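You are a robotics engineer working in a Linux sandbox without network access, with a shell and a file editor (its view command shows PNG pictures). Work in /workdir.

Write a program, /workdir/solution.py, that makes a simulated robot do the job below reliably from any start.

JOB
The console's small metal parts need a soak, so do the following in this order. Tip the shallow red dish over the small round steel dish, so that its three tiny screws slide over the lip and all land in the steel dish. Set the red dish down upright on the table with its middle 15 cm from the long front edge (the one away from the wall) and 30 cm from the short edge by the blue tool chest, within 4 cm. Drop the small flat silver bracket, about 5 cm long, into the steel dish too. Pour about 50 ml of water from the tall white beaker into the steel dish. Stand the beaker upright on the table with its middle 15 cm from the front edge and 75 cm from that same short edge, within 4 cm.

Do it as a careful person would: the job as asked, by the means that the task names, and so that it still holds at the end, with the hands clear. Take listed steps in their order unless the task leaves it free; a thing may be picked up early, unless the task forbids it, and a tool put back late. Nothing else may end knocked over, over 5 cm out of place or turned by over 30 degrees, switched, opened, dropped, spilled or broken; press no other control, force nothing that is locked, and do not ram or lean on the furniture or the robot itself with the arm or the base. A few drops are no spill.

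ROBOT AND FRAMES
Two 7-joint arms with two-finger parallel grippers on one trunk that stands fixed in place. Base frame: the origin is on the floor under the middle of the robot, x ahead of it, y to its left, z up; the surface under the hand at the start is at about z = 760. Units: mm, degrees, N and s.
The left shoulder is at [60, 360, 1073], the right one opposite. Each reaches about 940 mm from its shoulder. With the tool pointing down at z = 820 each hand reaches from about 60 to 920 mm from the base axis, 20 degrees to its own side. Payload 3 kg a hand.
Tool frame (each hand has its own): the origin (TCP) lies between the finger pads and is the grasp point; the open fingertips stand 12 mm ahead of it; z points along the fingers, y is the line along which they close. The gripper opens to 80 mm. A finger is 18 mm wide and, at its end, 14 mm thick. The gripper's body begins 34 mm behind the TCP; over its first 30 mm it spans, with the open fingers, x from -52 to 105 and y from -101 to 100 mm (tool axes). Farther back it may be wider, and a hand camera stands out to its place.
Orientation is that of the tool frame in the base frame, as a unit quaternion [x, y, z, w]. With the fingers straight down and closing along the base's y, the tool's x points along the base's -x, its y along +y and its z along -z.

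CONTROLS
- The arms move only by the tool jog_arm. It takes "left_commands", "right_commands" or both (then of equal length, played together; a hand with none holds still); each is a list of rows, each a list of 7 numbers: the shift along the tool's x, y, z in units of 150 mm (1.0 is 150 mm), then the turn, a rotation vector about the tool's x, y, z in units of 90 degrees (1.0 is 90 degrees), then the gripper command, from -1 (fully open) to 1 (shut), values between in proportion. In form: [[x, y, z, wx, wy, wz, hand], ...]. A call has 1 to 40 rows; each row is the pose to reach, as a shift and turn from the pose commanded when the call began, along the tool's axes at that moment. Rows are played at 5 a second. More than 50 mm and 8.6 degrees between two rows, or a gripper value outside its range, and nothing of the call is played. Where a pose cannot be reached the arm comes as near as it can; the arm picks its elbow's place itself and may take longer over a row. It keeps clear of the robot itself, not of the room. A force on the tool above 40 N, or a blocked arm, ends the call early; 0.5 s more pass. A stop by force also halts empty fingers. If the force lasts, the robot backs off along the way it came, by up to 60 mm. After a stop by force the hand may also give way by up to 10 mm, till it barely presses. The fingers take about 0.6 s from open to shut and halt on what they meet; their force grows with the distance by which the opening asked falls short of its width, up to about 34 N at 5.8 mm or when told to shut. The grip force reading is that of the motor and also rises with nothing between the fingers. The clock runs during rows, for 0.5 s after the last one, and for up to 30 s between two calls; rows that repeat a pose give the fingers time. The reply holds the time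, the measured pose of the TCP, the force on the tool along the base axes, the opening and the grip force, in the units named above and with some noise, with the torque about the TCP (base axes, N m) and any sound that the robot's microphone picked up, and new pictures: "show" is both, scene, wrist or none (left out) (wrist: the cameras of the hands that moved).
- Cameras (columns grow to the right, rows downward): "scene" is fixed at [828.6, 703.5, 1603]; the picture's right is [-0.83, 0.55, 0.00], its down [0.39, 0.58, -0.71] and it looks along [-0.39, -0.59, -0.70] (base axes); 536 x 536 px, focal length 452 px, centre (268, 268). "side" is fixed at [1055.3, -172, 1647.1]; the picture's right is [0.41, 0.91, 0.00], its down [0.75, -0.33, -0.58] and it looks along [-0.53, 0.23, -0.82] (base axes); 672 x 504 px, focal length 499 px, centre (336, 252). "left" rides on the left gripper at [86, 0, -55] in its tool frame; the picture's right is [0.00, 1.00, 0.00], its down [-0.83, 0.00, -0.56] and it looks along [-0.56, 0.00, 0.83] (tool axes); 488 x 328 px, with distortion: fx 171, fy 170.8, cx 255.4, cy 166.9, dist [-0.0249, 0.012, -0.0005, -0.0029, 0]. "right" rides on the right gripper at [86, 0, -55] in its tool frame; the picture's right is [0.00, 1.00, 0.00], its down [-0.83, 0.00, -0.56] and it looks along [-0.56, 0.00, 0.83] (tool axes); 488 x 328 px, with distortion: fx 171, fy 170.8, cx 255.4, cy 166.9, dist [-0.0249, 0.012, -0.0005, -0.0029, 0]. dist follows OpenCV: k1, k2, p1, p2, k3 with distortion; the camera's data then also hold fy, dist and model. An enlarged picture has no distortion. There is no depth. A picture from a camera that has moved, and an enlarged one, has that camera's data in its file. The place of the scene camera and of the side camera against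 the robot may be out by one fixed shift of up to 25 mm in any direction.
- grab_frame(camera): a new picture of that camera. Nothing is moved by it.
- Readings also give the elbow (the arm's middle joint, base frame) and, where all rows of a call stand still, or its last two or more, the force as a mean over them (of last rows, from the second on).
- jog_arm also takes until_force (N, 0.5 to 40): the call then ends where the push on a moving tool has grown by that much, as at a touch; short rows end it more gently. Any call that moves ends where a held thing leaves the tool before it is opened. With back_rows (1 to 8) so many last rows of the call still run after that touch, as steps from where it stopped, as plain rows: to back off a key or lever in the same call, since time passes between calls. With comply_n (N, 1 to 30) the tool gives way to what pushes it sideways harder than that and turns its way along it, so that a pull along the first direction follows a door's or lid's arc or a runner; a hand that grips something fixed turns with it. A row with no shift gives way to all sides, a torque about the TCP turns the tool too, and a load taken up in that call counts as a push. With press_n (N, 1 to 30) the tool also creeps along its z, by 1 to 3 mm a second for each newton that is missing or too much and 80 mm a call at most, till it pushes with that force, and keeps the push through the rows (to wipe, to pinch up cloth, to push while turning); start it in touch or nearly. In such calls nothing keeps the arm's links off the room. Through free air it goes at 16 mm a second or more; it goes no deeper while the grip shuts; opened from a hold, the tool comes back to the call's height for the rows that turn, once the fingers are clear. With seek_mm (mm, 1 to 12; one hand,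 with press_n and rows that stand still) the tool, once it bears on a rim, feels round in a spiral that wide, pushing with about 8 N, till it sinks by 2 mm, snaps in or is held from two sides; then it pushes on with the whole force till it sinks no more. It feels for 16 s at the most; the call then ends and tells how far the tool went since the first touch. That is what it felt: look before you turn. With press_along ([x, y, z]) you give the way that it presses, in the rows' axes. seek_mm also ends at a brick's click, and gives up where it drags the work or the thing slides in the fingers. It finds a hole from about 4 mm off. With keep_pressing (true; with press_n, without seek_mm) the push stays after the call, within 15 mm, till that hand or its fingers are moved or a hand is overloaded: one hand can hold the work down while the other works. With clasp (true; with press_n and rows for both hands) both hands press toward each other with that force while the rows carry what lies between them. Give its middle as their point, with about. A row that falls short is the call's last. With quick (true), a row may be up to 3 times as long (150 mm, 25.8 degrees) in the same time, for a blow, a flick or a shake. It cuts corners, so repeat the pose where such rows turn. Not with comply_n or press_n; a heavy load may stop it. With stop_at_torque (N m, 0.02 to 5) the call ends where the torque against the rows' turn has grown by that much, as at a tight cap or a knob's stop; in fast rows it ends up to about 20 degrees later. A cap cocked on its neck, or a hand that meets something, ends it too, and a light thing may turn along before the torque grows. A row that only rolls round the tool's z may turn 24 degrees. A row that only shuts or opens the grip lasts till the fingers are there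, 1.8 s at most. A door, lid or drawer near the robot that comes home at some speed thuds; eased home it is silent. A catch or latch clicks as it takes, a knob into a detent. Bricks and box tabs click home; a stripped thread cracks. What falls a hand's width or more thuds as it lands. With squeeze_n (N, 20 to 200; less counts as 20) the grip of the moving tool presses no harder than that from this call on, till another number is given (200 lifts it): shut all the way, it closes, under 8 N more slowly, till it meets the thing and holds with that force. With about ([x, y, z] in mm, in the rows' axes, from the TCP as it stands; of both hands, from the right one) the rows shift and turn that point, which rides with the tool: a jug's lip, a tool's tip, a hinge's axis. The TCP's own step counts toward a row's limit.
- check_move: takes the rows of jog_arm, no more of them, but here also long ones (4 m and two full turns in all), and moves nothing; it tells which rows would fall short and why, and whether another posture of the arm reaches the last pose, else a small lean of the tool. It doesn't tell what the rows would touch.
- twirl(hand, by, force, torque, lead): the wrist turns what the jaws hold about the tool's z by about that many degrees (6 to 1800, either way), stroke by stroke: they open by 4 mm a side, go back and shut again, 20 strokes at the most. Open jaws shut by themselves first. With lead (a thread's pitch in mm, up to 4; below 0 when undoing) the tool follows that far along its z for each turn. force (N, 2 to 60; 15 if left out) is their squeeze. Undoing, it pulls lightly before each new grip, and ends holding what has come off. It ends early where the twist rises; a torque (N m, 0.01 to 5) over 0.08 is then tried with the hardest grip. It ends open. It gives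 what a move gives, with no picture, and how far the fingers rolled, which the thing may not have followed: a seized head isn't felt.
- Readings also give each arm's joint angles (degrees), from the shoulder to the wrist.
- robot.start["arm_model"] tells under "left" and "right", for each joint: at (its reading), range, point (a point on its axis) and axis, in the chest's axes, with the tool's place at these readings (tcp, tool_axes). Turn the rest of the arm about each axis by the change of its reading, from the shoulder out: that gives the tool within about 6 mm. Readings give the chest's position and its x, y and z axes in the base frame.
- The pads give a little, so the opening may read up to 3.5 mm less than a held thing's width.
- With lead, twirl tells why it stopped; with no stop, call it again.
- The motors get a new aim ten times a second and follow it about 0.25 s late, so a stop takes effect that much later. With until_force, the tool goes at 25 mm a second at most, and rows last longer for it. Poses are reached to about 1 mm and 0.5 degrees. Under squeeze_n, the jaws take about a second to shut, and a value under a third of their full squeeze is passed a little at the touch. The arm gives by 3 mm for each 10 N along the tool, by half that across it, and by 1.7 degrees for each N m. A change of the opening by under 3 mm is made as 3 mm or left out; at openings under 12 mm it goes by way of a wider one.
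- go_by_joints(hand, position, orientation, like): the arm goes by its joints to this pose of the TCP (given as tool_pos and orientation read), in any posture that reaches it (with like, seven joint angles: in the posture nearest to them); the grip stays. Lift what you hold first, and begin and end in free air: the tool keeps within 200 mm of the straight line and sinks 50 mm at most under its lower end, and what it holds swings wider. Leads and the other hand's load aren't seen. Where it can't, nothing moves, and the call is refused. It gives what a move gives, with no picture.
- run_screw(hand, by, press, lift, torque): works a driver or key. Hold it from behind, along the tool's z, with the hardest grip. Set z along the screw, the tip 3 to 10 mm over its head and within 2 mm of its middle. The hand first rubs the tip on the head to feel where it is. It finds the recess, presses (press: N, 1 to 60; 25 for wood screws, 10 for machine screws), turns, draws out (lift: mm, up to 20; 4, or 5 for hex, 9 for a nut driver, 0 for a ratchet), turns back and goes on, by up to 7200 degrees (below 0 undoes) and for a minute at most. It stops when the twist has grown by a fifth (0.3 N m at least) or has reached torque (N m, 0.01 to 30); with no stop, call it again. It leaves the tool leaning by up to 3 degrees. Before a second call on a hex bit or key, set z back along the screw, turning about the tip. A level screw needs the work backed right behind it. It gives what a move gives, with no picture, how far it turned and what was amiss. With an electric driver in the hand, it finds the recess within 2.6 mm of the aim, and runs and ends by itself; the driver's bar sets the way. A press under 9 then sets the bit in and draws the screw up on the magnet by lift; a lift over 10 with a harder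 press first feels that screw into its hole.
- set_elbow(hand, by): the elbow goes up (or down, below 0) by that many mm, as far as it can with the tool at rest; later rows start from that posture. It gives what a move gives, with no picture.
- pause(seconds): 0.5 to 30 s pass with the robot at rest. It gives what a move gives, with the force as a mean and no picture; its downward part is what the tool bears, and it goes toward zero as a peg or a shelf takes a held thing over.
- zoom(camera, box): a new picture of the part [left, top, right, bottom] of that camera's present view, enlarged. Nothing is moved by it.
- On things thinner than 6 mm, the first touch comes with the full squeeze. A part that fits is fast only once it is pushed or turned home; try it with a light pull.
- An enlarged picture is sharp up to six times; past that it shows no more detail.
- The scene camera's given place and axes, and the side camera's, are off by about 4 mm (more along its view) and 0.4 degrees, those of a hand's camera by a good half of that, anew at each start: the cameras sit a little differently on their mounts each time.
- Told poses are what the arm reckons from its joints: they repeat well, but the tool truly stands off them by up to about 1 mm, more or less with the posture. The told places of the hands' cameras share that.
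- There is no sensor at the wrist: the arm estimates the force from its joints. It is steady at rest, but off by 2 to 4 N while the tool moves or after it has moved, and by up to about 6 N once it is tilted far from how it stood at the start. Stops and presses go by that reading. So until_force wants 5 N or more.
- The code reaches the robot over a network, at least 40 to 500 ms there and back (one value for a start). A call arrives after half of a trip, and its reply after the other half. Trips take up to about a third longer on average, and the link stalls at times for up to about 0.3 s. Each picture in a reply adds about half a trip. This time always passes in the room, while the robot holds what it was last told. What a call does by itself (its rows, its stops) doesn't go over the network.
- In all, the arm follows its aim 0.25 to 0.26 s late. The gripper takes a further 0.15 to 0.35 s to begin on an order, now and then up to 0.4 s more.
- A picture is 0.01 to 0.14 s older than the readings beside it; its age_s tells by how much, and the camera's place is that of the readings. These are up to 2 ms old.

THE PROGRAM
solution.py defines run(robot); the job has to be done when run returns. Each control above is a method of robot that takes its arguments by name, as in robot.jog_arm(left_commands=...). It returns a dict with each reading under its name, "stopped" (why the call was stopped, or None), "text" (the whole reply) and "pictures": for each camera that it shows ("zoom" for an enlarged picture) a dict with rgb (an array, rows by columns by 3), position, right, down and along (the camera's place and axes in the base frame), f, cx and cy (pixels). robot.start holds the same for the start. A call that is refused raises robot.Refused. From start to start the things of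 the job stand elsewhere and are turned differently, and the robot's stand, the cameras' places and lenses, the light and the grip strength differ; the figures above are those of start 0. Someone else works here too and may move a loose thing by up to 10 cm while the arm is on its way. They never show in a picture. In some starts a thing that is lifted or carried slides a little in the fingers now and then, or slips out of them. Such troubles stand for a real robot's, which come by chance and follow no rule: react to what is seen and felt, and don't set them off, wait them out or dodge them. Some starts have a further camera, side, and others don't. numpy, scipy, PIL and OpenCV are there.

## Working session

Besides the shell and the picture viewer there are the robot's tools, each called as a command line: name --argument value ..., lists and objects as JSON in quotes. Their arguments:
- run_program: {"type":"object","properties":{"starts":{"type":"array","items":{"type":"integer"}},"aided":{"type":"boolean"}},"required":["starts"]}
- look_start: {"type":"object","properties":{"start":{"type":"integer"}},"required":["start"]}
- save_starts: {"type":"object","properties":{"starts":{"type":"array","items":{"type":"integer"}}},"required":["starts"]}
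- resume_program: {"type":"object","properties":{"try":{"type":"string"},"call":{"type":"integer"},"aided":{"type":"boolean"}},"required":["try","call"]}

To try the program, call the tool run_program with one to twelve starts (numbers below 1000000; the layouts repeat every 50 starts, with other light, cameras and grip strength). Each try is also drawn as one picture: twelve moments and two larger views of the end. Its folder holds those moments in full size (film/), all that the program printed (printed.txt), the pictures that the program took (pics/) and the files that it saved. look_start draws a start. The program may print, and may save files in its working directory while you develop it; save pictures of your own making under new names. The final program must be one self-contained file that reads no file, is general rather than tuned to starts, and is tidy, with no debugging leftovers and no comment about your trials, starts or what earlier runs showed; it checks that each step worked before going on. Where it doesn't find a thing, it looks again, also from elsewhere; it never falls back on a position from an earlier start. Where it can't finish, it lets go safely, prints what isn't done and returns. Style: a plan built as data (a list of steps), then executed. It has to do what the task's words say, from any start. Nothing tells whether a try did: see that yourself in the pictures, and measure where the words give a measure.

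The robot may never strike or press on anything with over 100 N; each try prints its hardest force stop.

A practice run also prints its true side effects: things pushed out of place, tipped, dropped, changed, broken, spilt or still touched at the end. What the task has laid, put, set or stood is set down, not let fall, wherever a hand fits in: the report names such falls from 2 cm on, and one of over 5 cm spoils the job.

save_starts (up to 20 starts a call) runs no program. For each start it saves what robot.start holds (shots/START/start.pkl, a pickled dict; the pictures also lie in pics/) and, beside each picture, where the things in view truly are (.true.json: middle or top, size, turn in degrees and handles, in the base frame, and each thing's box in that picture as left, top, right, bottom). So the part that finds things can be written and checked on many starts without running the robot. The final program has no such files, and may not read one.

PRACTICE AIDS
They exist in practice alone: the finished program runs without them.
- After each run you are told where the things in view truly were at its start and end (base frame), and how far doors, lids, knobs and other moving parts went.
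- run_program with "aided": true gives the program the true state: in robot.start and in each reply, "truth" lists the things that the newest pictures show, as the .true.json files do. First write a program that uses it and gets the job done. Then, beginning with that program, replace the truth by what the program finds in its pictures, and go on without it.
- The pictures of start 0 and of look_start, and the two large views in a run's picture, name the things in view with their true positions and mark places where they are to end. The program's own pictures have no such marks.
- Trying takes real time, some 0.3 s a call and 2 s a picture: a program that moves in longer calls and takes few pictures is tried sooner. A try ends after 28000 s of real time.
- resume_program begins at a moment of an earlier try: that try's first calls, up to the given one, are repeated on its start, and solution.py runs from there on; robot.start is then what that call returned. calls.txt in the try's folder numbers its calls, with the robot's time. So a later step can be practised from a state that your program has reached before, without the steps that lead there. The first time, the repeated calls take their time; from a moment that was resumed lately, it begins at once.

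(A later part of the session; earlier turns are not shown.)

View /workdir/v/a.png

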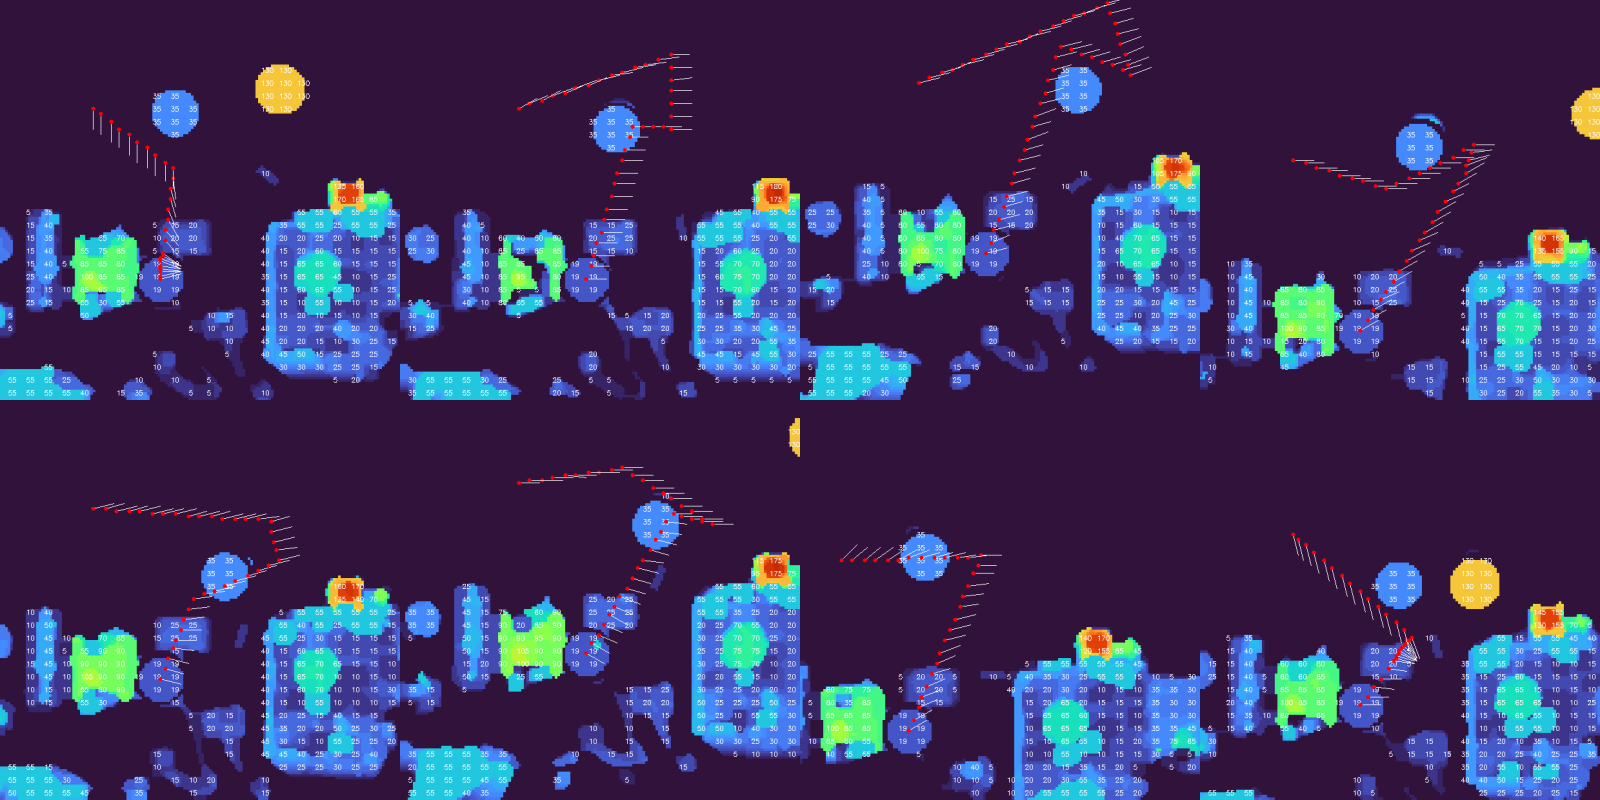

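```bash
cd /workdir; ls; wc -l src/*.py dev/*.py; cat mk.sh; cat src/a_geom.py
```

```text
cl.py
dev
ed.py
lg.py
m1.py
m2.py
m3.py
m4.py
mk.sh
mont.py
nt.sh
pics
rl.py
runs
shots
sm.sh
solution.py
src
src_013
src_015
start0
t1.py
t2.py
t3.py
t4.py
t5.py
t6.py
t7.py
t8.py
tt.py
v
  184 src/a_geom.py
  347 src/b_vision.py
  346 src/c_hand.py
  408 src/d_job.py
   55 dev/base.py
   20 dev/e1.py
   30 dev/e2.py
   47 dev/e3.py
   20 dev/e4.py
   45 dev/e5.py
    9 dev/e6.py
   39 dev/wrap.py
    6 dev/x1.py
   26 dev/x2.py
 1582 total
#!/bin/bash
cd /workdir; cat src/*.py dev/wrap.py "$@" > solution.py; python -c "import solution"
"""Put the console's screws and bracket into the steel dish and add 50 ml of water.

The job is the list PLAN at the end of this file. Lengths are in mm, angles in
degrees, and poses are 4 x 4 matrices in the robot's base frame.
"""
import re
from collections import namedtuple
from dataclasses import dataclass
from functools import partial
from itertools import product
from operator import attrgetter

import cv2
import numpy as np
from numpy.linalg import inv, norm
from scipy import ndimage, optimize
from scipy.spatial.transform import Rotation

TABLE_Z = 760.0


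class Setback(Exception):
    """A step did not work this time and may be tried again."""


class OutOfReach(Setback):
    """A hand has no way to where it is wanted."""


class Missing(Setback):
    """A thing is nowhere near where it was last seen."""


# ---------------------------------------------------------------- geometry

def shift(x, y, z):
    pose = np.eye(4)
    pose[:3, 3] = x, y, z
    return pose


def turn(axis, angle):
    pose = np.eye(4)
    pose[:3, :3] = Rotation.from_euler(axis, angle, degrees=True).as_matrix()
    return pose


DOWN = turn("y", 180)


def raised(pose, by):
    return shift(0, 0, by) @ pose


def at_height(pose, z):
    return raised(pose, z - pose[2, 3])


def moved(pose, points):
    return np.asarray(points, float) @ pose[:3, :3].T + pose[:3, 3]


def xyz(x, y, z):
    return np.stack(np.broadcast_arrays(x, y, z), axis=-1).astype(float)


def around(radius, angle, z=0.0):
    return xyz(radius * np.cos(np.radians(angle)), radius * np.sin(np.radians(angle)), z)


def rotation_between(a, b):
    """The rotation vector that turns pose a into pose b, in a's axes."""
    return Rotation.from_matrix(a[:3, :3].T @ b[:3, :3]).as_rotvec(degrees=True)


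def apart(a, b):
    """Distance and angle between two poses."""
    return norm(a[:3, 3] - b[:3, 3]), norm(rotation_between(a, b))


def blend(a, b, share):
    pose = shift(*(a[:3, 3] + share * (b[:3, 3] - a[:3, 3])))
    part = Rotation.from_rotvec(share * rotation_between(a, b), degrees=True)
    pose[:3, :3] = a[:3, :3] @ part.as_matrix()
    return pose


def stepped(start, poses, step, swing):
    """The way from start through the poses, in steps of at most step mm and swing degrees."""
    way = []
    for a, b in zip([start, *poses], poses):
        distance, angle = apart(a, b)
        count = max(1, int(np.ceil(max(distance / step, angle / swing))))
        way += [blend(a, b, (k + 1) / count) for k in range(count)]
    return way


def standing(pose, thing):
    """The thing upright on the table under the pose."""
    heading = 0 if isinstance(thing, Vessel) else np.degrees(np.arctan2(pose[1, 0], pose[0, 0]))
    return shift(*pose[:2, 3], TABLE_Z + thing.height) @ turn("z", heading)


def gap(a, b):
    """The level distance between two poses."""
    return norm(a[:2, 3] - b[:2, 3])


def tilt_of(pose):
    return np.degrees(np.arccos(np.clip(pose[2, 2], -1, 1)))


def box_points(*spans):
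    """Points on the faces of a box, given by its spans along x, y and z."""
    axes = [np.linspace(low, high, 2 + int((high - low) / 12)) for low, high in spans]
    points = np.array(list(product(*axes)))
    return points[(points[..., None] == spans).any(axis=(1, 2))]


# ---------------------------------------------------------------- the things

@dataclass(frozen=True)
class Vessel:
    """A round vessel. Its frame lies in the middle of its rim, with z up."""
    name: str
    colour: str
    radius: float
    foot_radius: float
    height: float
    wall: float

    @property
    def flare(self):
        return np.degrees(np.arctan2(self.radius - self.foot_radius, self.height))

    @property
    def deep(self):
        return self.height > self.radius

    def outer(self, depth):
        return self.radius - (self.radius - self.foot_radius) * depth / self.height

    def inner(self, depth):
        return self.outer(depth) - self.wall

    def outline(self):
        depth = np.linspace(0, self.height, 3 + int(self.height / 10))[:, None]
        return around(self.outer(depth), np.arange(0, 360, 15), -depth).reshape(-1, 3)

    def volume(self, level, tilt=0.0):
        """Millilitres under a surface that meets the wall's low side level mm under the rim."""
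        depth = np.linspace(level, self.height - self.wall, 500)
        radius = self.inner(depth)
        chord = self.inner(level) - (depth - level) / max(np.tan(np.radians(tilt)), 1e-9)
        half = np.arccos(np.clip(chord / radius, -1, 1))
        area = radius ** 2 * (half - np.sin(2 * half) / 2)
        return area.mean() * (depth[-1] - depth[0]) / 1000

    def brim_tilt(self, millilitres):
        """The tilt at which so much water just reaches the lip."""
        tilts = np.arange(88, 0, -0.5)
        return np.interp(millilitres, [self.volume(0, tilt) for tilt in tilts], tilts)


@dataclass(frozen=True)
class Plate:
    """A small flat part. Its frame lies in the middle of its top, with x along it."""
    name: str
    length: float
    width: float
    height: float
    deep = False

    def outline(self):
        x, y = self.length / 2, self.width / 2
        return box_points((-x, x), (-y, y), (-self.height, 0))


RED_DISH = Vessel("red dish", "red", radius=42, foot_radius=34.3, height=19, wall=1.6)
STEEL_DISH = Vessel("steel dish", "grey", radius=45, foot_radius=42, height=35, wall=1)
BEAKER = Vessel("beaker", "grey", radius=48, foot_radius=44.3, height=130, wall=2.2)
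BRACKET = Plate("bracket", length=44, width=14, height=10)
```

```bash
cd /workdir; cat src/c_hand.py
```

```text
# ---------------------------------------------------------------- the hands

CAMERA = shift(86, 0, -55)
HAND_BODY = np.vstack([
    box_points((-26, 26), (-101, 101), (-100, -35)),    # gripper
    box_points((-52, -26), (-20, 20), (-100, -35)),     # its connector
    box_points((26, 105), (-22, 22), (-110, -46)),      # camera
    *(around(radius, np.arange(0, 360, 6), z)           # wrist links, to whichever side they stand
      for radius, z in product((50, 70, 90, 110, 130), (-155, -205, -255))),
])


def camera_at(eye, heading, pitch):
    """The tool pose that puts its camera at eye; with more pitch it looks more steeply down."""
    return shift(*eye) @ turn("z", heading) @ DOWN @ turn("y", pitch) @ inv(CAMERA)


class Hand:
    """One arm with its gripper and camera.

    pose is what the tool was last told and seat the pose of its load in the tool frame.
    rim_mark is where a held vessel's rim first showed, and slid how far it has moved since.
    """

    def __init__(self, robot, side):
        self.robot, self.side, self.reply = robot, side, robot.start
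        self.outward = 1 if side == "left" else -1
        self.shoulder = np.array([60, 360 * self.outward, 1073])
        self.rest = shift(450, 480 * self.outward, 1140) @ turn("z", -85 * self.outward) @ DOWN
        self.pose = self.measured()
        self.aperture = 80.0
        self.camera_offset = np.zeros(3)
        self.load = self.seat = self.rim_mark = self.slid = None

    def reading(self, name):
        return self.reply[f"{self.side}_{name}"]

    def measured(self):
        pose = shift(*self.reading("tool_pos"))
        pose[:3, :3] = Rotation.from_quat(self.reading("orientation")).as_matrix()
        return pose

    def hull(self, aperture=None):
        """Points on the hand and its load in the tool frame."""
        half = (aperture or self.reading("opening")) / 2
        parts = [HAND_BODY, box_points((-9, 9), (-half - 14, half + 14), (-20, 12)),
                 box_points((-10, 10), (-half - 24, half + 24), (-35, -20))]
        if self.load:
            parts.append(moved(self.seat, self.load.outline()))
        return np.vstack(parts)

    def strain(self, pose):
        """By how many mm the pose stretches or folds the arm beyond what is easy."""
        x, y, z = moved(inv(pose), self.shoulder)
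        stretch = np.hypot(np.hypot(x, y) - 88, z + 207)
        wrist = moved(pose, (0, 0, -207)) - self.shoulder
        return np.inf if stretch > 725 else max(stretch - 670, 340 - norm(wrist[:2]), 0)

    def commands(self, way):
        rows, last = [], np.zeros(3)
        for pose in way:
            short = rotation_between(self.pose, pose)
            long = short * (1 - 360 / max(norm(short), 1e-9))
            last = short if norm(short - last) <= norm(long - last) else long
            offset = moved(inv(self.pose), pose[:3, 3])
            rows.append(np.r_[offset / 150, last / 90, 1 - self.aperture / 40].tolist())
        return {f"{self.side}_commands": rows}

    def first_miss(self, way):
        """The index of the first pose of the way that the arm falls short of, or None."""
        try:
            text = self.robot.check_move(**self.commands(way))["text"]
        except self.robot.Refused:
            return 0
        if "every row is in reach" in text:
            return None
        return min(map(int, re.findall(r"rows? (\d+)", text)), default=1) - 1

    def play(self, rows, **options):
        """Go through the poses at five a second; returns why the arm stopped early, or None."""
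        for first in range(0, len(rows), 40):
            part = rows[first:first + 40]
            self.reply = self.robot.jog_arm(**self.commands(part), **options)
            distance, angle = apart(part[-1], self.measured())
            on_track = not self.reply["stopped"] and distance < 4 and angle < 1.5
            if not on_track and not self.reply["stopped"]: note("OFFTRACK", distance, angle)
            self.pose = blend(part[-1], self.measured(), 0.3 if on_track else 1)
            if self.reply["stopped"]:
                break
        if self.load and self.reading("opening") < 0.8:
            raise Setback(f"the {self.load.name} left the fingers")
        return self.reply["stopped"]

    def pace(self):
        """The mm and degrees per row at which the hand travels."""
        return (24, 7) if self.load else (40, 8)

    def move(self, *poses, step=40.0, swing=8.0):
        stopped = self.play(stepped(self.pose, poses, step, swing))
        if stopped or apart(self.pose, poses[-1])[0] > 8:
            raise Setback(stopped or f"the {self.side} hand was held back")

    def feel(self, pose):
        """Move gently until something is touched; returns how far the pose is then still away."""
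        for force in (6, 8):
            self.play(stepped(self.pose, [pose], 4, 2), until_force=force)
            if apart(self.pose, pose)[0] < 4:
                break
        return apart(self.pose, pose)[0]

    def grip(self, aperture):
        """Set the fingers; returns their opening."""
        self.aperture = aperture
        if self.play([self.pose] * 3):
            self.play([raised(self.pose, 1)] * 3)
        return self.reading("opening")

    def open_wide(self):
        if self.aperture < 80:
            self.grip(80)

    def look(self):
        picture = self.robot.grab_frame(camera=self.side)["pictures"][self.side]
        return View(picture, self.measured(), self.reading("opening")).corrected(self.camera_offset)

    def zoom(self, view, points):
        """An enlarged view of where the points lie in this camera's present view."""
        where = view.pixels(points)
        low = np.clip(where.min(axis=0) - 8, 0, view.size - 30)
        high = np.clip(where.max(axis=0) + 8, low + 30, view.size)
        reply = self.robot.zoom(camera=self.side, box=np.r_[low, high].astype(int).tolist())
        return View(reply["pictures"]["zoom"], view.tool, view.opening).corrected(self.camera_offset)

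    def follow_slide(self):
        """Move the seat with a vessel that has slid along the pads."""
        view = self.look()
        out = -self.seat[:3, 2] * (1, 0, 1)
        out /= norm(out)
        slide = rim_slide(view, self.load, view.tool @ self.seat, view.tool[:3, :3] @ out)
        if self.rim_mark is None:
            self.rim_mark = slide
        elif slide - self.rim_mark > 3:
            self.seat = shift(*out * (slide - self.rim_mark)) @ self.seat
            self.slid += slide - self.rim_mark
        note("seat", slide - self.rim_mark, self.rim_mark, error(self.load, view.tool @ self.seat), self.reading("opening"))


# ---------------------------------------------------------------- the bench

Option = namedtuple("Option", "cost way choice", defaults=[None])
LOOKS_DOWN = ((18, 0), (35, 10), (5, 40), (-5, 140), (-15, 260))    # pitch, step back


def spot(thing):
    return spot_vessel if isinstance(thing, Vessel) else spot_plate


def lookouts(hand, place, height, slant=0):
    """Poses that look at a place from that height, best from about slant mm to one side."""
    for heading, (pitch, back) in product(range(-90, 91, 30), LOOKS_DOWN):
        pose = camera_at(place[:3, 3] + around(-back, heading, height), heading, pitch)
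        cost = abs(back - slant) + hand.strain(pose) + apart(hand.pose, pose)[1] / 5
        yield Option(cost, [pose], heading)


class Bench:
    """What is known of the table and the things on it, and the hands' ways among them."""

    def __init__(self, robot):
        self.hands = {side: Hand(robot, side) for side in ("right", "left")}
        self.patch = Patch(*WORKSPACE, 5.0)
        self.relief = np.full((self.patch.x.size, self.patch.y.size), 200.0)
        self.table = None
        self.places = {}
        self.failed_grasps = []
        self.surveys = 0
        self.parts = self.water = None

    def other(self, hand):
        return next(other for other in self.hands.values() if other is not hand)

    def footprint(self, thing, extra):
        local = moved(inv(self.places[thing]), self.patch.points(TABLE_Z))
        x, y, _ = np.moveaxis(abs(local), -1, 0)
        if isinstance(thing, Vessel):
            return np.hypot(x, y) < thing.radius + extra
        return (x < thing.length / 2 + extra) & (y < thing.width / 2 + extra)

    def heights(self, leave_out=None):
        things = self.places.keys() - {leave_out}
        return np.max([self.relief, *(self.footprint(one, 1) * one.height for one in things)], axis=0)

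    def cover(self, margin):
        """The heights above which a point keeps about so far from everything."""
        disc = np.hypot(*self.patch.offsets(margin)) <= margin + 1
        return TABLE_Z + max(0.6 * margin, 6) + ndimage.grey_dilation(self.heights(), footprint=disc)

    def lift_needed(self, cover, hull, pose):
        """By how much the pose has to rise for the hull to be above the cover."""
        points = moved(pose, hull)
        return (cover[self.patch.cells(points)] - points[:, 2]).max()

    def room(self, leave_out=None):
        """For cubic cells over the table, the distance from what stands on it; negative inside."""
        cell = self.patch.cell
        solid = self.heights(leave_out)[..., None] > np.arange(cell / 2, 250, cell)
        outside, inside = (ndimage.distance_transform_edt(part) for part in (~solid, solid))
        return cell * np.where(solid, 0.5 - inside, outside - 0.5)

    def clearance(self, room, hull, poses):
        points = np.vstack([moved(pose, hull) for pose in poses])
        first = self.patch.x[0, 0], self.patch.y[0, 0], TABLE_Z + self.patch.cell / 2
        cells = (points - first).T / self.patch.cell
        return ndimage.map_coordinates(room, cells, order=1, mode="nearest").min()

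    def awkwardness(self, hand, room, hull, poses):
        """A cost that grows as the poses crowd the clutter, strain the arm or bend the wrist."""
        clearance = self.clearance(room, hull, poses)
        crowding = 5 * np.exp(-clearance / 8) if clearance > -7 else np.inf
        backward = 40 * ramp(max(-pose[0, 2] for pose in poses), 0.45, 0.9)
        return crowding + backward + max(map(hand.strain, poses)) / 30 + apart(poses[0], DOWN)[1] / 90

    def routes(self, hand, goal, near_cover, cover):
        """Ways to the goal, best first, that rise where the covers ask for it.

        An empty hand stays high and a load stays low. near_cover holds close to the two ends.
        """
        start, hull = hand.pose, hand.hull()
        level = (min if hand.load else max)(start[2, 3], goal[2, 3])
        ends = at_height(start, level), at_height(goal, level)
        across = np.cross((0, 0, 1), goal[:3, 3] - start[:3, 3]) / max(gap(start, goal), 1)
        spins = (0, 180) if apart(start, goal)[1] > 80 else (0,)
        shares = (0.1, 0.5, 0.9) if hand.load else (0.5,)
        found = []
        for aside, ahead, turned, spin in product((0, 70, -70, 140, -140), shares, shares, spins):
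            via = shift(*aside * across) @ blend(*ends, ahead)
            via[:3, :3] = (turn("z", spin) @ blend(*ends, turned))[:3, :3]
            track = stepped(ends[0], [ends[0], via, ends[1]], *hand.pace())
            lifts = [self.lift_needed(near_cover if min(gap(pose, end) for end in ends) < 50 else cover,
                                      hull, pose) for pose in track]
            lifts = ndimage.maximum_filter1d(np.maximum(lifts, 0), 3)
            cost = lifts.max() + lifts.sum() / 10 + 2 * len(track) + abs(aside) / 10
            cost += apart(via, DOWN)[1] / 10 + hand.strain(via)
            found.append(Option(cost, [*map(raised, track, lifts), goal]))
        return [option.way for option in sorted(found, key=attrgetter("cost"))]

    def approach(self, hand, options):
        """Go to the first pose of the cheapest option whose way is in reach; returns its choice."""
        covers = [self.cover(margin) for margin in ((0, 15) if hand.load else (25, 25))]
        feasible = [option for option in options if np.isfinite(option.cost)]
        for rank, option in enumerate(sorted(feasible, key=attrgetter("cost"))[:60]):
            for route in self.routes(hand, option.way[0], *covers)[:4]:
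                samples = route[::-1 - len(route) // 24][::-1]
                miss = hand.first_miss(samples + option.way[1:])
                if miss is None:
                    if rank: note("  rank", rank, option.cost, min(o.cost for o in feasible))
                    if hand.load: note("  route", [int(p[2, 3] - route[-1][2, 3]) for p in route])
                    step, swing = hand.pace()
                    hand.move(*route, step=1.2 * step, swing=1.05 * swing)
                    return option.choice
                if miss >= len(samples):
                    break
        note("  no way", hand.side, len(feasible))
        raise OutOfReach(f"the {hand.side} hand finds no clear way within its reach")

    def withdraw(self, hand):
        """Take an empty hand to its rest, from where it overlooks the middle of the table."""
        if apart(hand.pose, hand.rest)[0] > 10:
            self.approach(hand, [Option(0, [hand.rest])])
            hand.open_wide()

    def send(self, hand, options_for):
        """Approach with an empty hand or, if it can't, with the other: that hand and its choice."""
        self.withdraw(self.other(hand))
        try:
            return hand, self.approach(hand, options_for(hand))
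        except OutOfReach:
            self.withdraw(hand)
            hand = self.other(hand)
            return hand, self.approach(hand, options_for(hand))

    def allowed(self, thing, patch):
        """The cells where the thing may be: on the table and not where another vessel is."""
        free = (moved(inv(self.table), patch.points(TABLE_Z))[..., :2] > 10).all(axis=-1)
        for other in self.places.keys() - {thing}:
            if isinstance(other, Vessel):
                free &= patch.distances(self.places[other]) > other.radius
        return free

    def unobstructed(self, view, looker):
        """The view without the loads and the other hand."""
        view.blank_out(moved(self.other(looker).pose, HAND_BODY[HAND_BODY[:, 2] > -120]))
        for hand in self.hands.values():
            if hand.load:
                view.blank_out(moved(hand.pose @ hand.seat, hand.load.outline() * 1.05))
        return view

    def sight(self, hand, thing, reach=25):
        """Look, without moving, within reach of the thing's last place: the close view, or None."""
        wide = self.unobstructed(hand.look(), hand)
        last = self.places[thing]
        patch = Patch.about(last, reach + 70, 2.0)
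        allowed = self.allowed(thing, patch) & (patch.distances(last) < reach)
        score, pose = spot(thing)([wide], patch, allowed, thing)
        first = score
        if score < 0.05:
            note("sight", hand.side, thing.name, first, "NONE")
            return None
        close = hand.zoom(wide, moved(pose, around(52, np.arange(0, 360, 30))))
        close = self.unobstructed(close, hand)
        if isinstance(thing, Vessel):
            middle, score = fit_rim(close, thing, shift, pose[:3, 3])
            scale = (pose[2, 3] - close.eye[2]) / (middle[2] - close.eye[2])
            pose = shift(*close.eye + scale * (middle - close.eye))
            found = score > 0.5 and abs(pose[2, 3] - middle[2]) < 20
            scale = middle[2] - pose[2, 3]
        else:
            patch = Patch.about(pose, 55, 0.5)
            score, pose = spot_plate([close], patch, patch.distances(pose) < 14, thing, fine=True)
            if apart(pose, last)[1] > 90:
                pose = pose @ turn("z", 180)
            found, scale = score > 0.25, 1
        note("sight", hand.side, thing.name, first, score, scale, pose[:2, 3], error(thing, pose), "" if found else "NONE")
        if not found:
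            return None
        self.places[thing] = pose
        return close

    def confirm(self, hand, thing):
        """Make sure, with either hand's camera, that the thing still is where it was last seen."""
        before = self.places[thing]
        seen = self.sight(hand, thing) or self.sight(self.other(hand), thing)
        if not seen or max(apart(before, self.places[thing])) > 12:
            raise Setback(f"the {thing.name} is no longer at its place")

    def inspect(self, hand, thing):
        """The close view of the thing from above; failing that, from higher up and from aside."""
        for height, slant in ((230, 0), (360, 0), (260, 140)):
            hand, _ = self.send(hand, partial(
                lookouts, place=self.places[thing], height=height, slant=slant))
            view = self.sight(hand, thing) or self.sight(hand, thing, reach=0.6 * height)
            if view:
                return view
        raise Missing(f"the {thing.name} is not to be seen")
```

```bash
cd /workdir; cat src/d_job.py
```

```text
# ---------------------------------------------------------------- taking hold and letting go

Grasp = namedtuple("Grasp", "cost tool seat aperture")


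def rim_grasps(vessel):
    """Pinches of the wall, with the tool's pose in the vessel's frame.

    In the seat, x points to the lip that is poured over, opposite the fingers. A shallow
    vessel is approached more steeply than its wall stands, to keep the hand off the table.
    """
    for heading, side, pitch in product(range(-150, 151, 15), (1, -1), (0, -10, -20, 12, 25)):
        depth = 22 - 0.35 * abs(pitch) if vessel.deep else -1 - 0.1 * abs(pitch)
        pinch = shift(0, side * (vessel.outer(max(depth, 0)) - 1.4), -depth)
        seated, *steeper = (pinch @ turn("x", side * (less - vessel.flare)) @ DOWN @ turn("y", pitch)
                            for less in (0, 4, 10))
        seat = inv(seated) @ turn("z", -90 * side)
        for cost, tool in enumerate([seated] if vessel.deep else steeper):
            aperture = 30 if vessel.deep else 18
            yield Grasp(0.8 * cost + abs(pitch) / 15, turn("z", heading) @ tool, seat, aperture)


def plate_grasps(plate):
    """Grips of both upright ends, or across one of them, with the fingertips near the table."""
    holds = [(heading, 0, plate.length) for heading in (90, 270)]
    holds += [(heading, end * (plate.length / 2 - 4), plate.width)
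              for heading, end in product((0, 180), (1, -1))]
    for (heading, along, width), skew, pitch, roll in product(
            holds, (0, 14, -14), (0, 20, -20, 35, -35), (0, 5, -5)):
        tool = (shift(along, 0, 0) @ turn("z", heading + skew) @ turn("x", roll) @ DOWN
                @ turn("y", pitch) @ shift(0, 0, -12))
        tips = moved(tool, list(product((-9, 9), (-width / 2 - 20, width / 2 + 20), (12,))))
        tool = raised(tool, 1.3 - plate.height - tips[:, 2].min())
        cost = abs(along) / 30 + abs(skew) / 12 + abs(pitch) / 20 + abs(roll) * width / 60
        yield Grasp(cost, tool, inv(tool), width + 18)


def hover(bench, hand, thing):
    """Go above the thing, turned for the best grasp within reach: the hand and that grasp."""
    room = bench.room(thing)

    def options(hand):
        for grasp in (rim_grasps if isinstance(thing, Vessel) else plate_grasps)(thing):
            pose = bench.places[thing] @ grasp.tool
            near, hull = pose @ shift(0, 0, -30), hand.hull(grasp.aperture)
            failures = sum(max(apart(pose, failed)) < 25 for failed in bench.failed_grasps)
            lip_outward = thing.deep * (pose @ grasp.seat)[1, 0] * hand.outward
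            cost = grasp.cost + 3 * failures + lip_outward
            if moved(pose, HAND_BODY)[:, 2].min() > TABLE_Z + 10:
                cost += bench.awkwardness(hand, room, hull, [near, pose])
                yield Option(cost, [raised(near, 55), near, pose], grasp)

    hand, grasp = bench.send(hand, options)
    note("grasp", hand.side, bench.clearance(room, hand.hull(grasp.aperture), [bench.places[thing] @ grasp.tool]), grasp.aperture, Rotation.from_matrix((hand.pose @ DOWN)[:3, :3]).as_euler("ZXY", degrees=True))
    return hand, grasp


def pick_up(bench, hand, thing):
    """Take hold of the thing and lift it off the table; returns the hand that has it."""
    hand, grasp = hover(bench, hand, thing)
    hand.grip(grasp.aperture)
    bench.failed_grasps.append(bench.places[thing] @ grasp.tool)
    for short in (26 - grasp.tool[2, 3], 0):
        bench.confirm(hand, thing)
        if hand.feel(bench.places[thing] @ grasp.tool @ shift(0, 0, -short)) > 4:
            raise Setback(f"the hand met something on its way down to the {thing.name}")
    bite = 3.5 * (isinstance(thing, Vessel) and not thing.deep)
    if bite:    # nearly shut, the leaning fingers have room to go deeper
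        hand.grip(7)
        hand.feel(bench.places[thing] @ grasp.tool @ shift(0, 0, bite))
        note("bite", hand.reading("opening"), hand.pose[:3, 3], hand.reading("force"))
    if hand.grip(0) < 1:
        raise Setback(f"the fingers missed the {thing.name}")
    note("shut", hand.reading("opening"), hand.pose[:3, 3], hand.reading("force"), hand.reading("joint angles"))
    bench.failed_grasps.pop()
    del bench.places[thing]
    hand.load, hand.seat, hand.rim_mark, hand.slid = thing, raised(grasp.seat, -bite), None, 0
    if thing.deep:
        hand.follow_slide()
    hand.move(raised(hand.pose, 12), step=4)
    if isinstance(thing, Vessel):
        hand.follow_slide()
    return hand


def let_go(hand):
    """Open the fingers a little and draw them back."""
    hand.load = None
    hand.aperture = min(hand.reading("opening") + 12, 80)
    hand.play([raised(hand.pose, 1.5)] * 4)
    hand.move(hand.pose @ shift(0, 0, -50), step=12)


def put_down(bench, hand, aim, leeway):
    """Stand the load on free table within leeway of the aim, and let go of it."""
    thing, room, hull, options = hand.load, bench.room(), hand.hull(), []
    offsets = around(leeway * np.array([[0.3], [0.6], [1]]), np.arange(0, 360, 45)).reshape(-1, 3)
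    for offset, heading in product([np.zeros(3), *offsets], range(0, 360, 15)):
        place = standing(shift(*offset) @ aim, thing) @ turn("z", heading)
        pose = place @ inv(hand.seat)
        if (inv(bench.table) @ place)[:2, 3].min() > 55:
            cost = 3 * norm(offset) / leeway + apart(hand.pose, pose)[1] / 60
            cost += bench.awkwardness(hand, room, hull, [pose])
            options.append(Option(cost, [raised(pose, 12), pose]))
    bench.approach(hand, options)
    if isinstance(thing, Vessel):
        hand.follow_slide()
    bottom = moved(hand.pose @ hand.seat, (0, 0, -thing.height))
    short = hand.feel(raised(hand.pose, TABLE_Z - bottom[2] - 1))
    note("down", short, hand.reading("force"))
    if short > 20:
        raise Setback(f"the {thing.name} met something above the table")
    bench.places[thing] = standing(hand.pose @ hand.seat, thing)
    let_go(hand)


def free_hands(bench):
    """Put down what the hands still hold, and draw them back."""
    for hand in bench.hands.values():
        thing, hand.load = hand.load, None
        if thing and hand.grip(0) > 0.8:
            hand.load = thing
            held = hand.pose @ hand.seat
            level = shift(*held[:3, 3]) @ turn("z", np.degrees(np.arctan2(-held[0, 1], held[1, 1])))
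            cover, hull = bench.cover(10), hand.hull()
            way = stepped(hand.pose, [hand.pose, level @ inv(hand.seat)], 10, 5)
            hand.move(*(raised(pose, max(bench.lift_needed(cover, hull, pose), 0) + 5)
                        for pose in way), step=20)
            put_down(bench, hand, held, leeway=200)
        elif thing:
            bench.places[thing] = standing(hand.pose @ hand.seat, thing)
        if hand.pose[2, 3] < TABLE_Z + 180:
            let_go(hand)


# ---------------------------------------------------------------- tilting a vessel

def tilting_way(bench, hand, over, tilts, cover):
    """Tool poses that tilt the load from beside a dish over it, each as low as the cover allows.

    over is the dish's pose, with x the way that the lip faces.
    """
    hull, way = hand.hull(), []
    for tilt in tilts:
        beside = ramp(tilt, 40, 0)
        lip = over @ shift(-12 - 56 * beside, 0, 0) @ turn("y", tilt)
        pose = lip @ shift(-hand.load.radius, 0, 0) @ inv(hand.seat)
        way.append(raised(pose, bench.lift_needed(cover, hull, pose) + 6 * beside))
    return way


def tilt_over(bench, hand, into, tilts):
    """Take the load through the tilts over a dish; at the first of them nothing leaves it yet."""
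    cover, room, options = bench.cover(10), bench.room(), []
    for heading in range(-180, 180, 15):
        over = bench.places[into] @ turn("z", heading)
        way = tilting_way(bench, hand, over, np.linspace(0, max(tilts) + 3, 10), cover)
        height = np.mean([(pose @ hand.seat)[2, 3] for pose in way])
        hides_dish = hand.load.deep and (inv(over) @ bench.other(hand).pose)[0, 3] < -100
        off_table = (inv(bench.table) @ way[0] @ hand.seat)[0, 3] < 55
        cost = height / 4 + 30 * (hides_dish or off_table)
        options.append(Option(cost + bench.awkwardness(hand, room, HAND_BODY, way), way, heading))
    heading = bench.approach(hand, options)
    note("heading", heading)

    def go_through(angles):
        over = bench.places[into] @ turn("z", heading)
        hand.move(*tilting_way(bench, hand, over, angles, bench.cover(10)), step=25)

    def check_hold():
        hand.follow_slide()
        if hand.slid > (14 if hand.load.deep else 5):
            raise Setback(f"the {hand.load.name} is sliding out of the fingers")

    check_hold()
    go_through(np.linspace(0, tilts[0], 14))
    check_hold()
    bench.confirm(hand, into)
    go_through(tilts)
    note("tilted", tilts[0], max(tilts), hand.pose[:3, 3], hand.reading("joint angles"))
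    hand.follow_slide()
    go_through(np.linspace(tilts[-1], 0, 14))


# ---------------------------------------------------------------- measuring

def gauge(bench, hand, vessel):
    """The millilitres in a standing vessel, once two slanting looks into it agree."""
    def options(hand):
        for heading, pitch in product(headings, (0, 15)):
            pose = camera_at(moved(bench.places[vessel], around(-85, heading, 135)), heading, pitch)
            yield Option(pitch + hand.strain(pose) + apart(hand.pose, pose)[1] / 5, [pose], heading)

    headings, found = set(range(-90, 91, 30)), []
    for _ in range(5):
        hand, heading = bench.send(hand, options)
        headings.remove(heading)
        hand.open_wide()
        view = bench.sight(hand, vessel)
        if view is None:
            bench.inspect(hand, vessel)
            continue
        middle, _ = fit_rim(view, vessel, shift, bench.places[vessel][:3, 3])
        level = water_level(view, vessel, shift(*middle))
        note("level", level, level and vessel.volume(level))
        if level is not None:
            alike = [other for other in found if abs(other - level) < 1]
            if alike:
                return vessel.volume(np.mean([level, *alike]))
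            found.append(level)
    raise Setback(f"the water in the {vessel.name} cannot be made out")


def parts_in(bench, hand, dish):
    """The area that small parts cover on the dish's floor."""
    view = bench.inspect(hand, dish)
    note("AREA", dish.name, parts_area(view, dish, bench.places[dish]))
    return parts_area(view, dish, bench.places[dish])


def calibrate(bench, hand, vessel):
    """Learn how far the hand's camera sits off its told place, from turned looks at a rim."""
    bench.withdraw(bench.other(hand))
    terms, misses = [], []
    for wanted in np.array([-75, -25, 25]) * hand.outward:
        bench.approach(hand, [option._replace(cost=option.cost + 5 * abs(option.choice - wanted))
                              for option in lookouts(hand, bench.places[vessel], 230)])
        view = bench.sight(hand, vessel)
        if view is None:
            raise Missing(f"the {vessel.name} is not to be seen")
        middle, _ = fit_rim(view, vessel, shift, bench.places[vessel][:3, 3])
        terms += list(np.c_[view.tool[:3, :3], -np.eye(3, 2)])
        misses += list((0, 0, TABLE_Z + vessel.height) - middle)
    solution = np.linalg.lstsq(terms, misses, rcond=None)[0]
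    note("CAL", hand.side, solution[:3], abs(terms @ solution - misses).max())
    if abs(terms @ solution - misses).max() > 3:
        raise Setback(f"the {vessel.name} has moved")
    hand.camera_offset = hand.camera_offset + solution[:3]


# ---------------------------------------------------------------- the steps

def survey(bench):
    """Find the table, the things on it and the heights of the clutter, each time from new places."""
    nudge = (0, 40, -40, 70)[bench.surveys % 4]
    bench.surveys += 1
    overviews, sweeps = [], {}
    for hand in bench.hands.values():
        for aside in np.array([130, 290, 450]) + nudge:
            eye = 410 + nudge / 2, aside * hand.outward, 1260
            bench.approach(hand, [Option(0, [camera_at(eye, 0, 20)])])
            hand.open_wide()
            overviews.append(hand.look())
    if bench.table is None:
        bench.table = find_table(overviews[1::3])
    if bench.table is None:
        raise Setback("the table's edges are not to be seen")
    note("table", bench.table[:2, 3], bench.table[1, 0], error("table", bench.table))
    for side, stations in (("left", range(670, 1111, 110)), ("right", range(610, 169, -110))):
        hand = bench.hands[side]
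        sweeps[hand] = []
        for station in stations:
            poses = [camera_at(moved(bench.table, (depth, station + nudge, 420)), 0, 12)
                     for depth in range(280, 99, -20)]
            bench.approach(hand, [Option(hand.strain(pose) + rank, [pose])
                                  for rank, pose in enumerate(poses)])
            sweeps[hand].append(hand.look())
    chart(bench, overviews, list(sweeps.values()))
    for hand in bench.hands.values():
        calibrate(bench, hand, min(STEEL_DISH, BEAKER, key=lambda vessel: abs(
            norm(bench.places[vessel][:2, 3] - hand.shoulder[:2]) - 450)))
    chart(bench, overviews, [[view.corrected(hand.camera_offset) for view in views]
                             for hand, views in sweeps.items()])
    stash("relief", bench.relief)


def chart(bench, overviews, sweeps):
    views = sum(sweeps, overviews)
    patch = Patch(*WORKSPACE, 2.5)
    things, bench.places = list(bench.places) or [STEEL_DISH, BEAKER, RED_DISH, BRACKET], {}
    relief = measure_relief(sweeps, bench.patch) * bench.allowed(None, bench.patch)
    for thing in things:
        score, pose = spot(thing)(views, patch, bench.allowed(thing, patch), thing)
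        note("survey", thing.name, score, pose[:2, 3], error(thing, pose))
        bench.places[thing] = pose
        relief[bench.footprint(thing, 12) & (relief < thing.height + 40)] = 0
    bench.relief = relief


def tip(bench, side, source, into, rest):
    """Tip a dish out over another, stand it at rest, and look into both."""
    hand = bench.hands[side]
    bench.inspect(hand, into)
    if parts_in(bench, hand, source) > 30:
        hand = pick_up(bench, hand, source)
        tilt_over(bench, hand, into, [*range(56, 105, 3), 104, 104, *range(104, 55, -8)])
        put_down(bench, hand, bench.table @ shift(*rest, 0), leeway=20)
        if parts_in(bench, hand, source) > 30:
            raise Setback(f"the {source.name} is not empty")
    bench.parts = parts_in(bench, hand, into)


def set_down(bench, side, thing, where):
    """See that the thing stands at its place on the table, and move it there if it does not."""
    hand, goal = bench.hands[side], bench.table @ shift(*where, 0)
    bench.inspect(hand, thing)
    if gap(bench.places[thing], goal) > 25:
        hand = pick_up(bench, hand, thing)
        put_down(bench, hand, goal, leeway=20)
        bench.inspect(hand, thing)
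        if gap(bench.places[thing], goal) > 25:
            raise Setback(f"the {thing.name} is off its place")


def drop(bench, side, thing, into):
    """Let a small part go inside a dish, and see that it lies there."""
    def landed():
        return parts_in(bench, hand, into) > bench.parts + 250

    hand = bench.hands[side]
    if landed():
        bench.places.pop(thing, None)
        return
    bench.inspect(hand, thing)
    hand = pick_up(bench, hand, thing)
    room, options = bench.room(), []
    for heading in range(0, 360, 15):
        tool = turn("z", heading) @ shift(-inv(hand.seat)[0, 3] / 2, 0, 0) @ inv(hand.seat)
        pose = bench.places[into] @ tool
        cost = apart(hand.pose, pose)[1] / 60 + bench.awkwardness(hand, room, HAND_BODY, [pose])
        options.append(Option(cost, [raised(pose, 22), pose], tool))
    tool = bench.approach(hand, options)
    bench.confirm(hand, into)
    fingers_fit = hand.reading("opening") < 25
    hand.feel(raised(bench.places[into] @ tool, -4 if fingers_fit else 13))
    bench.places[thing] = standing(hand.pose @ hand.seat, thing)
    let_go(hand)
    if not landed():
        raise Setback(f"the {thing.name} is not in the {into.name}")
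    del bench.places[thing]


def pour(bench, side, source, into, millilitres, rest):
    """Pour by tilting just so far, stand the vessel at rest, and read how much has left it."""
    hand = bench.hands[side]
    bench.inspect(hand, into)
    present = gauge(bench, hand, source)
    bench.water = bench.water or present
    remainder = bench.water - millilitres
    if present < remainder + 10:
        return
    onset, end = source.brim_tilt(present), source.brim_tilt(remainder) + 1.3
    hand = pick_up(bench, hand, source)
    tilt_over(bench, hand, into, [*onset - np.array([8, 6, 4, 3]), *[end] * 15, onset - 2, onset - 8])
    put_down(bench, hand, bench.table @ shift(*rest, 0), leeway=20)
    poured = bench.water - gauge(bench, hand, source)
    note("POURED", poured)
    if poured < millilitres - 10:
        raise Setback(f"only {poured:.0f} ml are poured")


def finish(bench):
    for hand in bench.hands.values():
        bench.withdraw(hand)


RED_DISH_PLACE, BEAKER_PLACE = (150, 300), (150, 750)    # from the front edge and the short edge

PLAN = [
    ("look over the table", survey, {}),
    ("tip the screws into the steel dish", tip,
     {"side": "right", "source": RED_DISH, "into": STEEL_DISH, "rest": RED_DISH_PLACE}),
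    ("set the red dish down", set_down,
     {"side": "right", "thing": RED_DISH, "where": RED_DISH_PLACE}),
    ("drop the bracket into the steel dish", drop,
     {"side": "right", "thing": BRACKET, "into": STEEL_DISH}),
    ("pour 50 ml into the steel dish", pour,
     {"side": "left", "source": BEAKER, "into": STEEL_DISH, "millilitres": 50, "rest": BEAKER_PLACE}),
    ("stand the beaker on the table", set_down,
     {"side": "left", "thing": BEAKER, "where": BEAKER_PLACE}),
    ("see that the red dish is still in place", set_down,
     {"side": "right", "thing": RED_DISH, "where": RED_DISH_PLACE}),
    ("take the hands away", finish, {}),
]


def run(robot):
    bench = Bench(robot)
    for words, step, arguments in PLAN:
        note("==", words)
        trouble = None
        for attempt in range(6):
            try:
                if trouble:
                    free_hands(bench)
                if isinstance(trouble, Missing) and step is not survey:
                    finish(bench)
                    survey(bench)
                step(bench, **arguments)
                break
            except Setback as setback:
                trouble = setback
                note("SETBACK", setback)
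                print(f"{words}: {setback}"[:150])
        else:
            return
```

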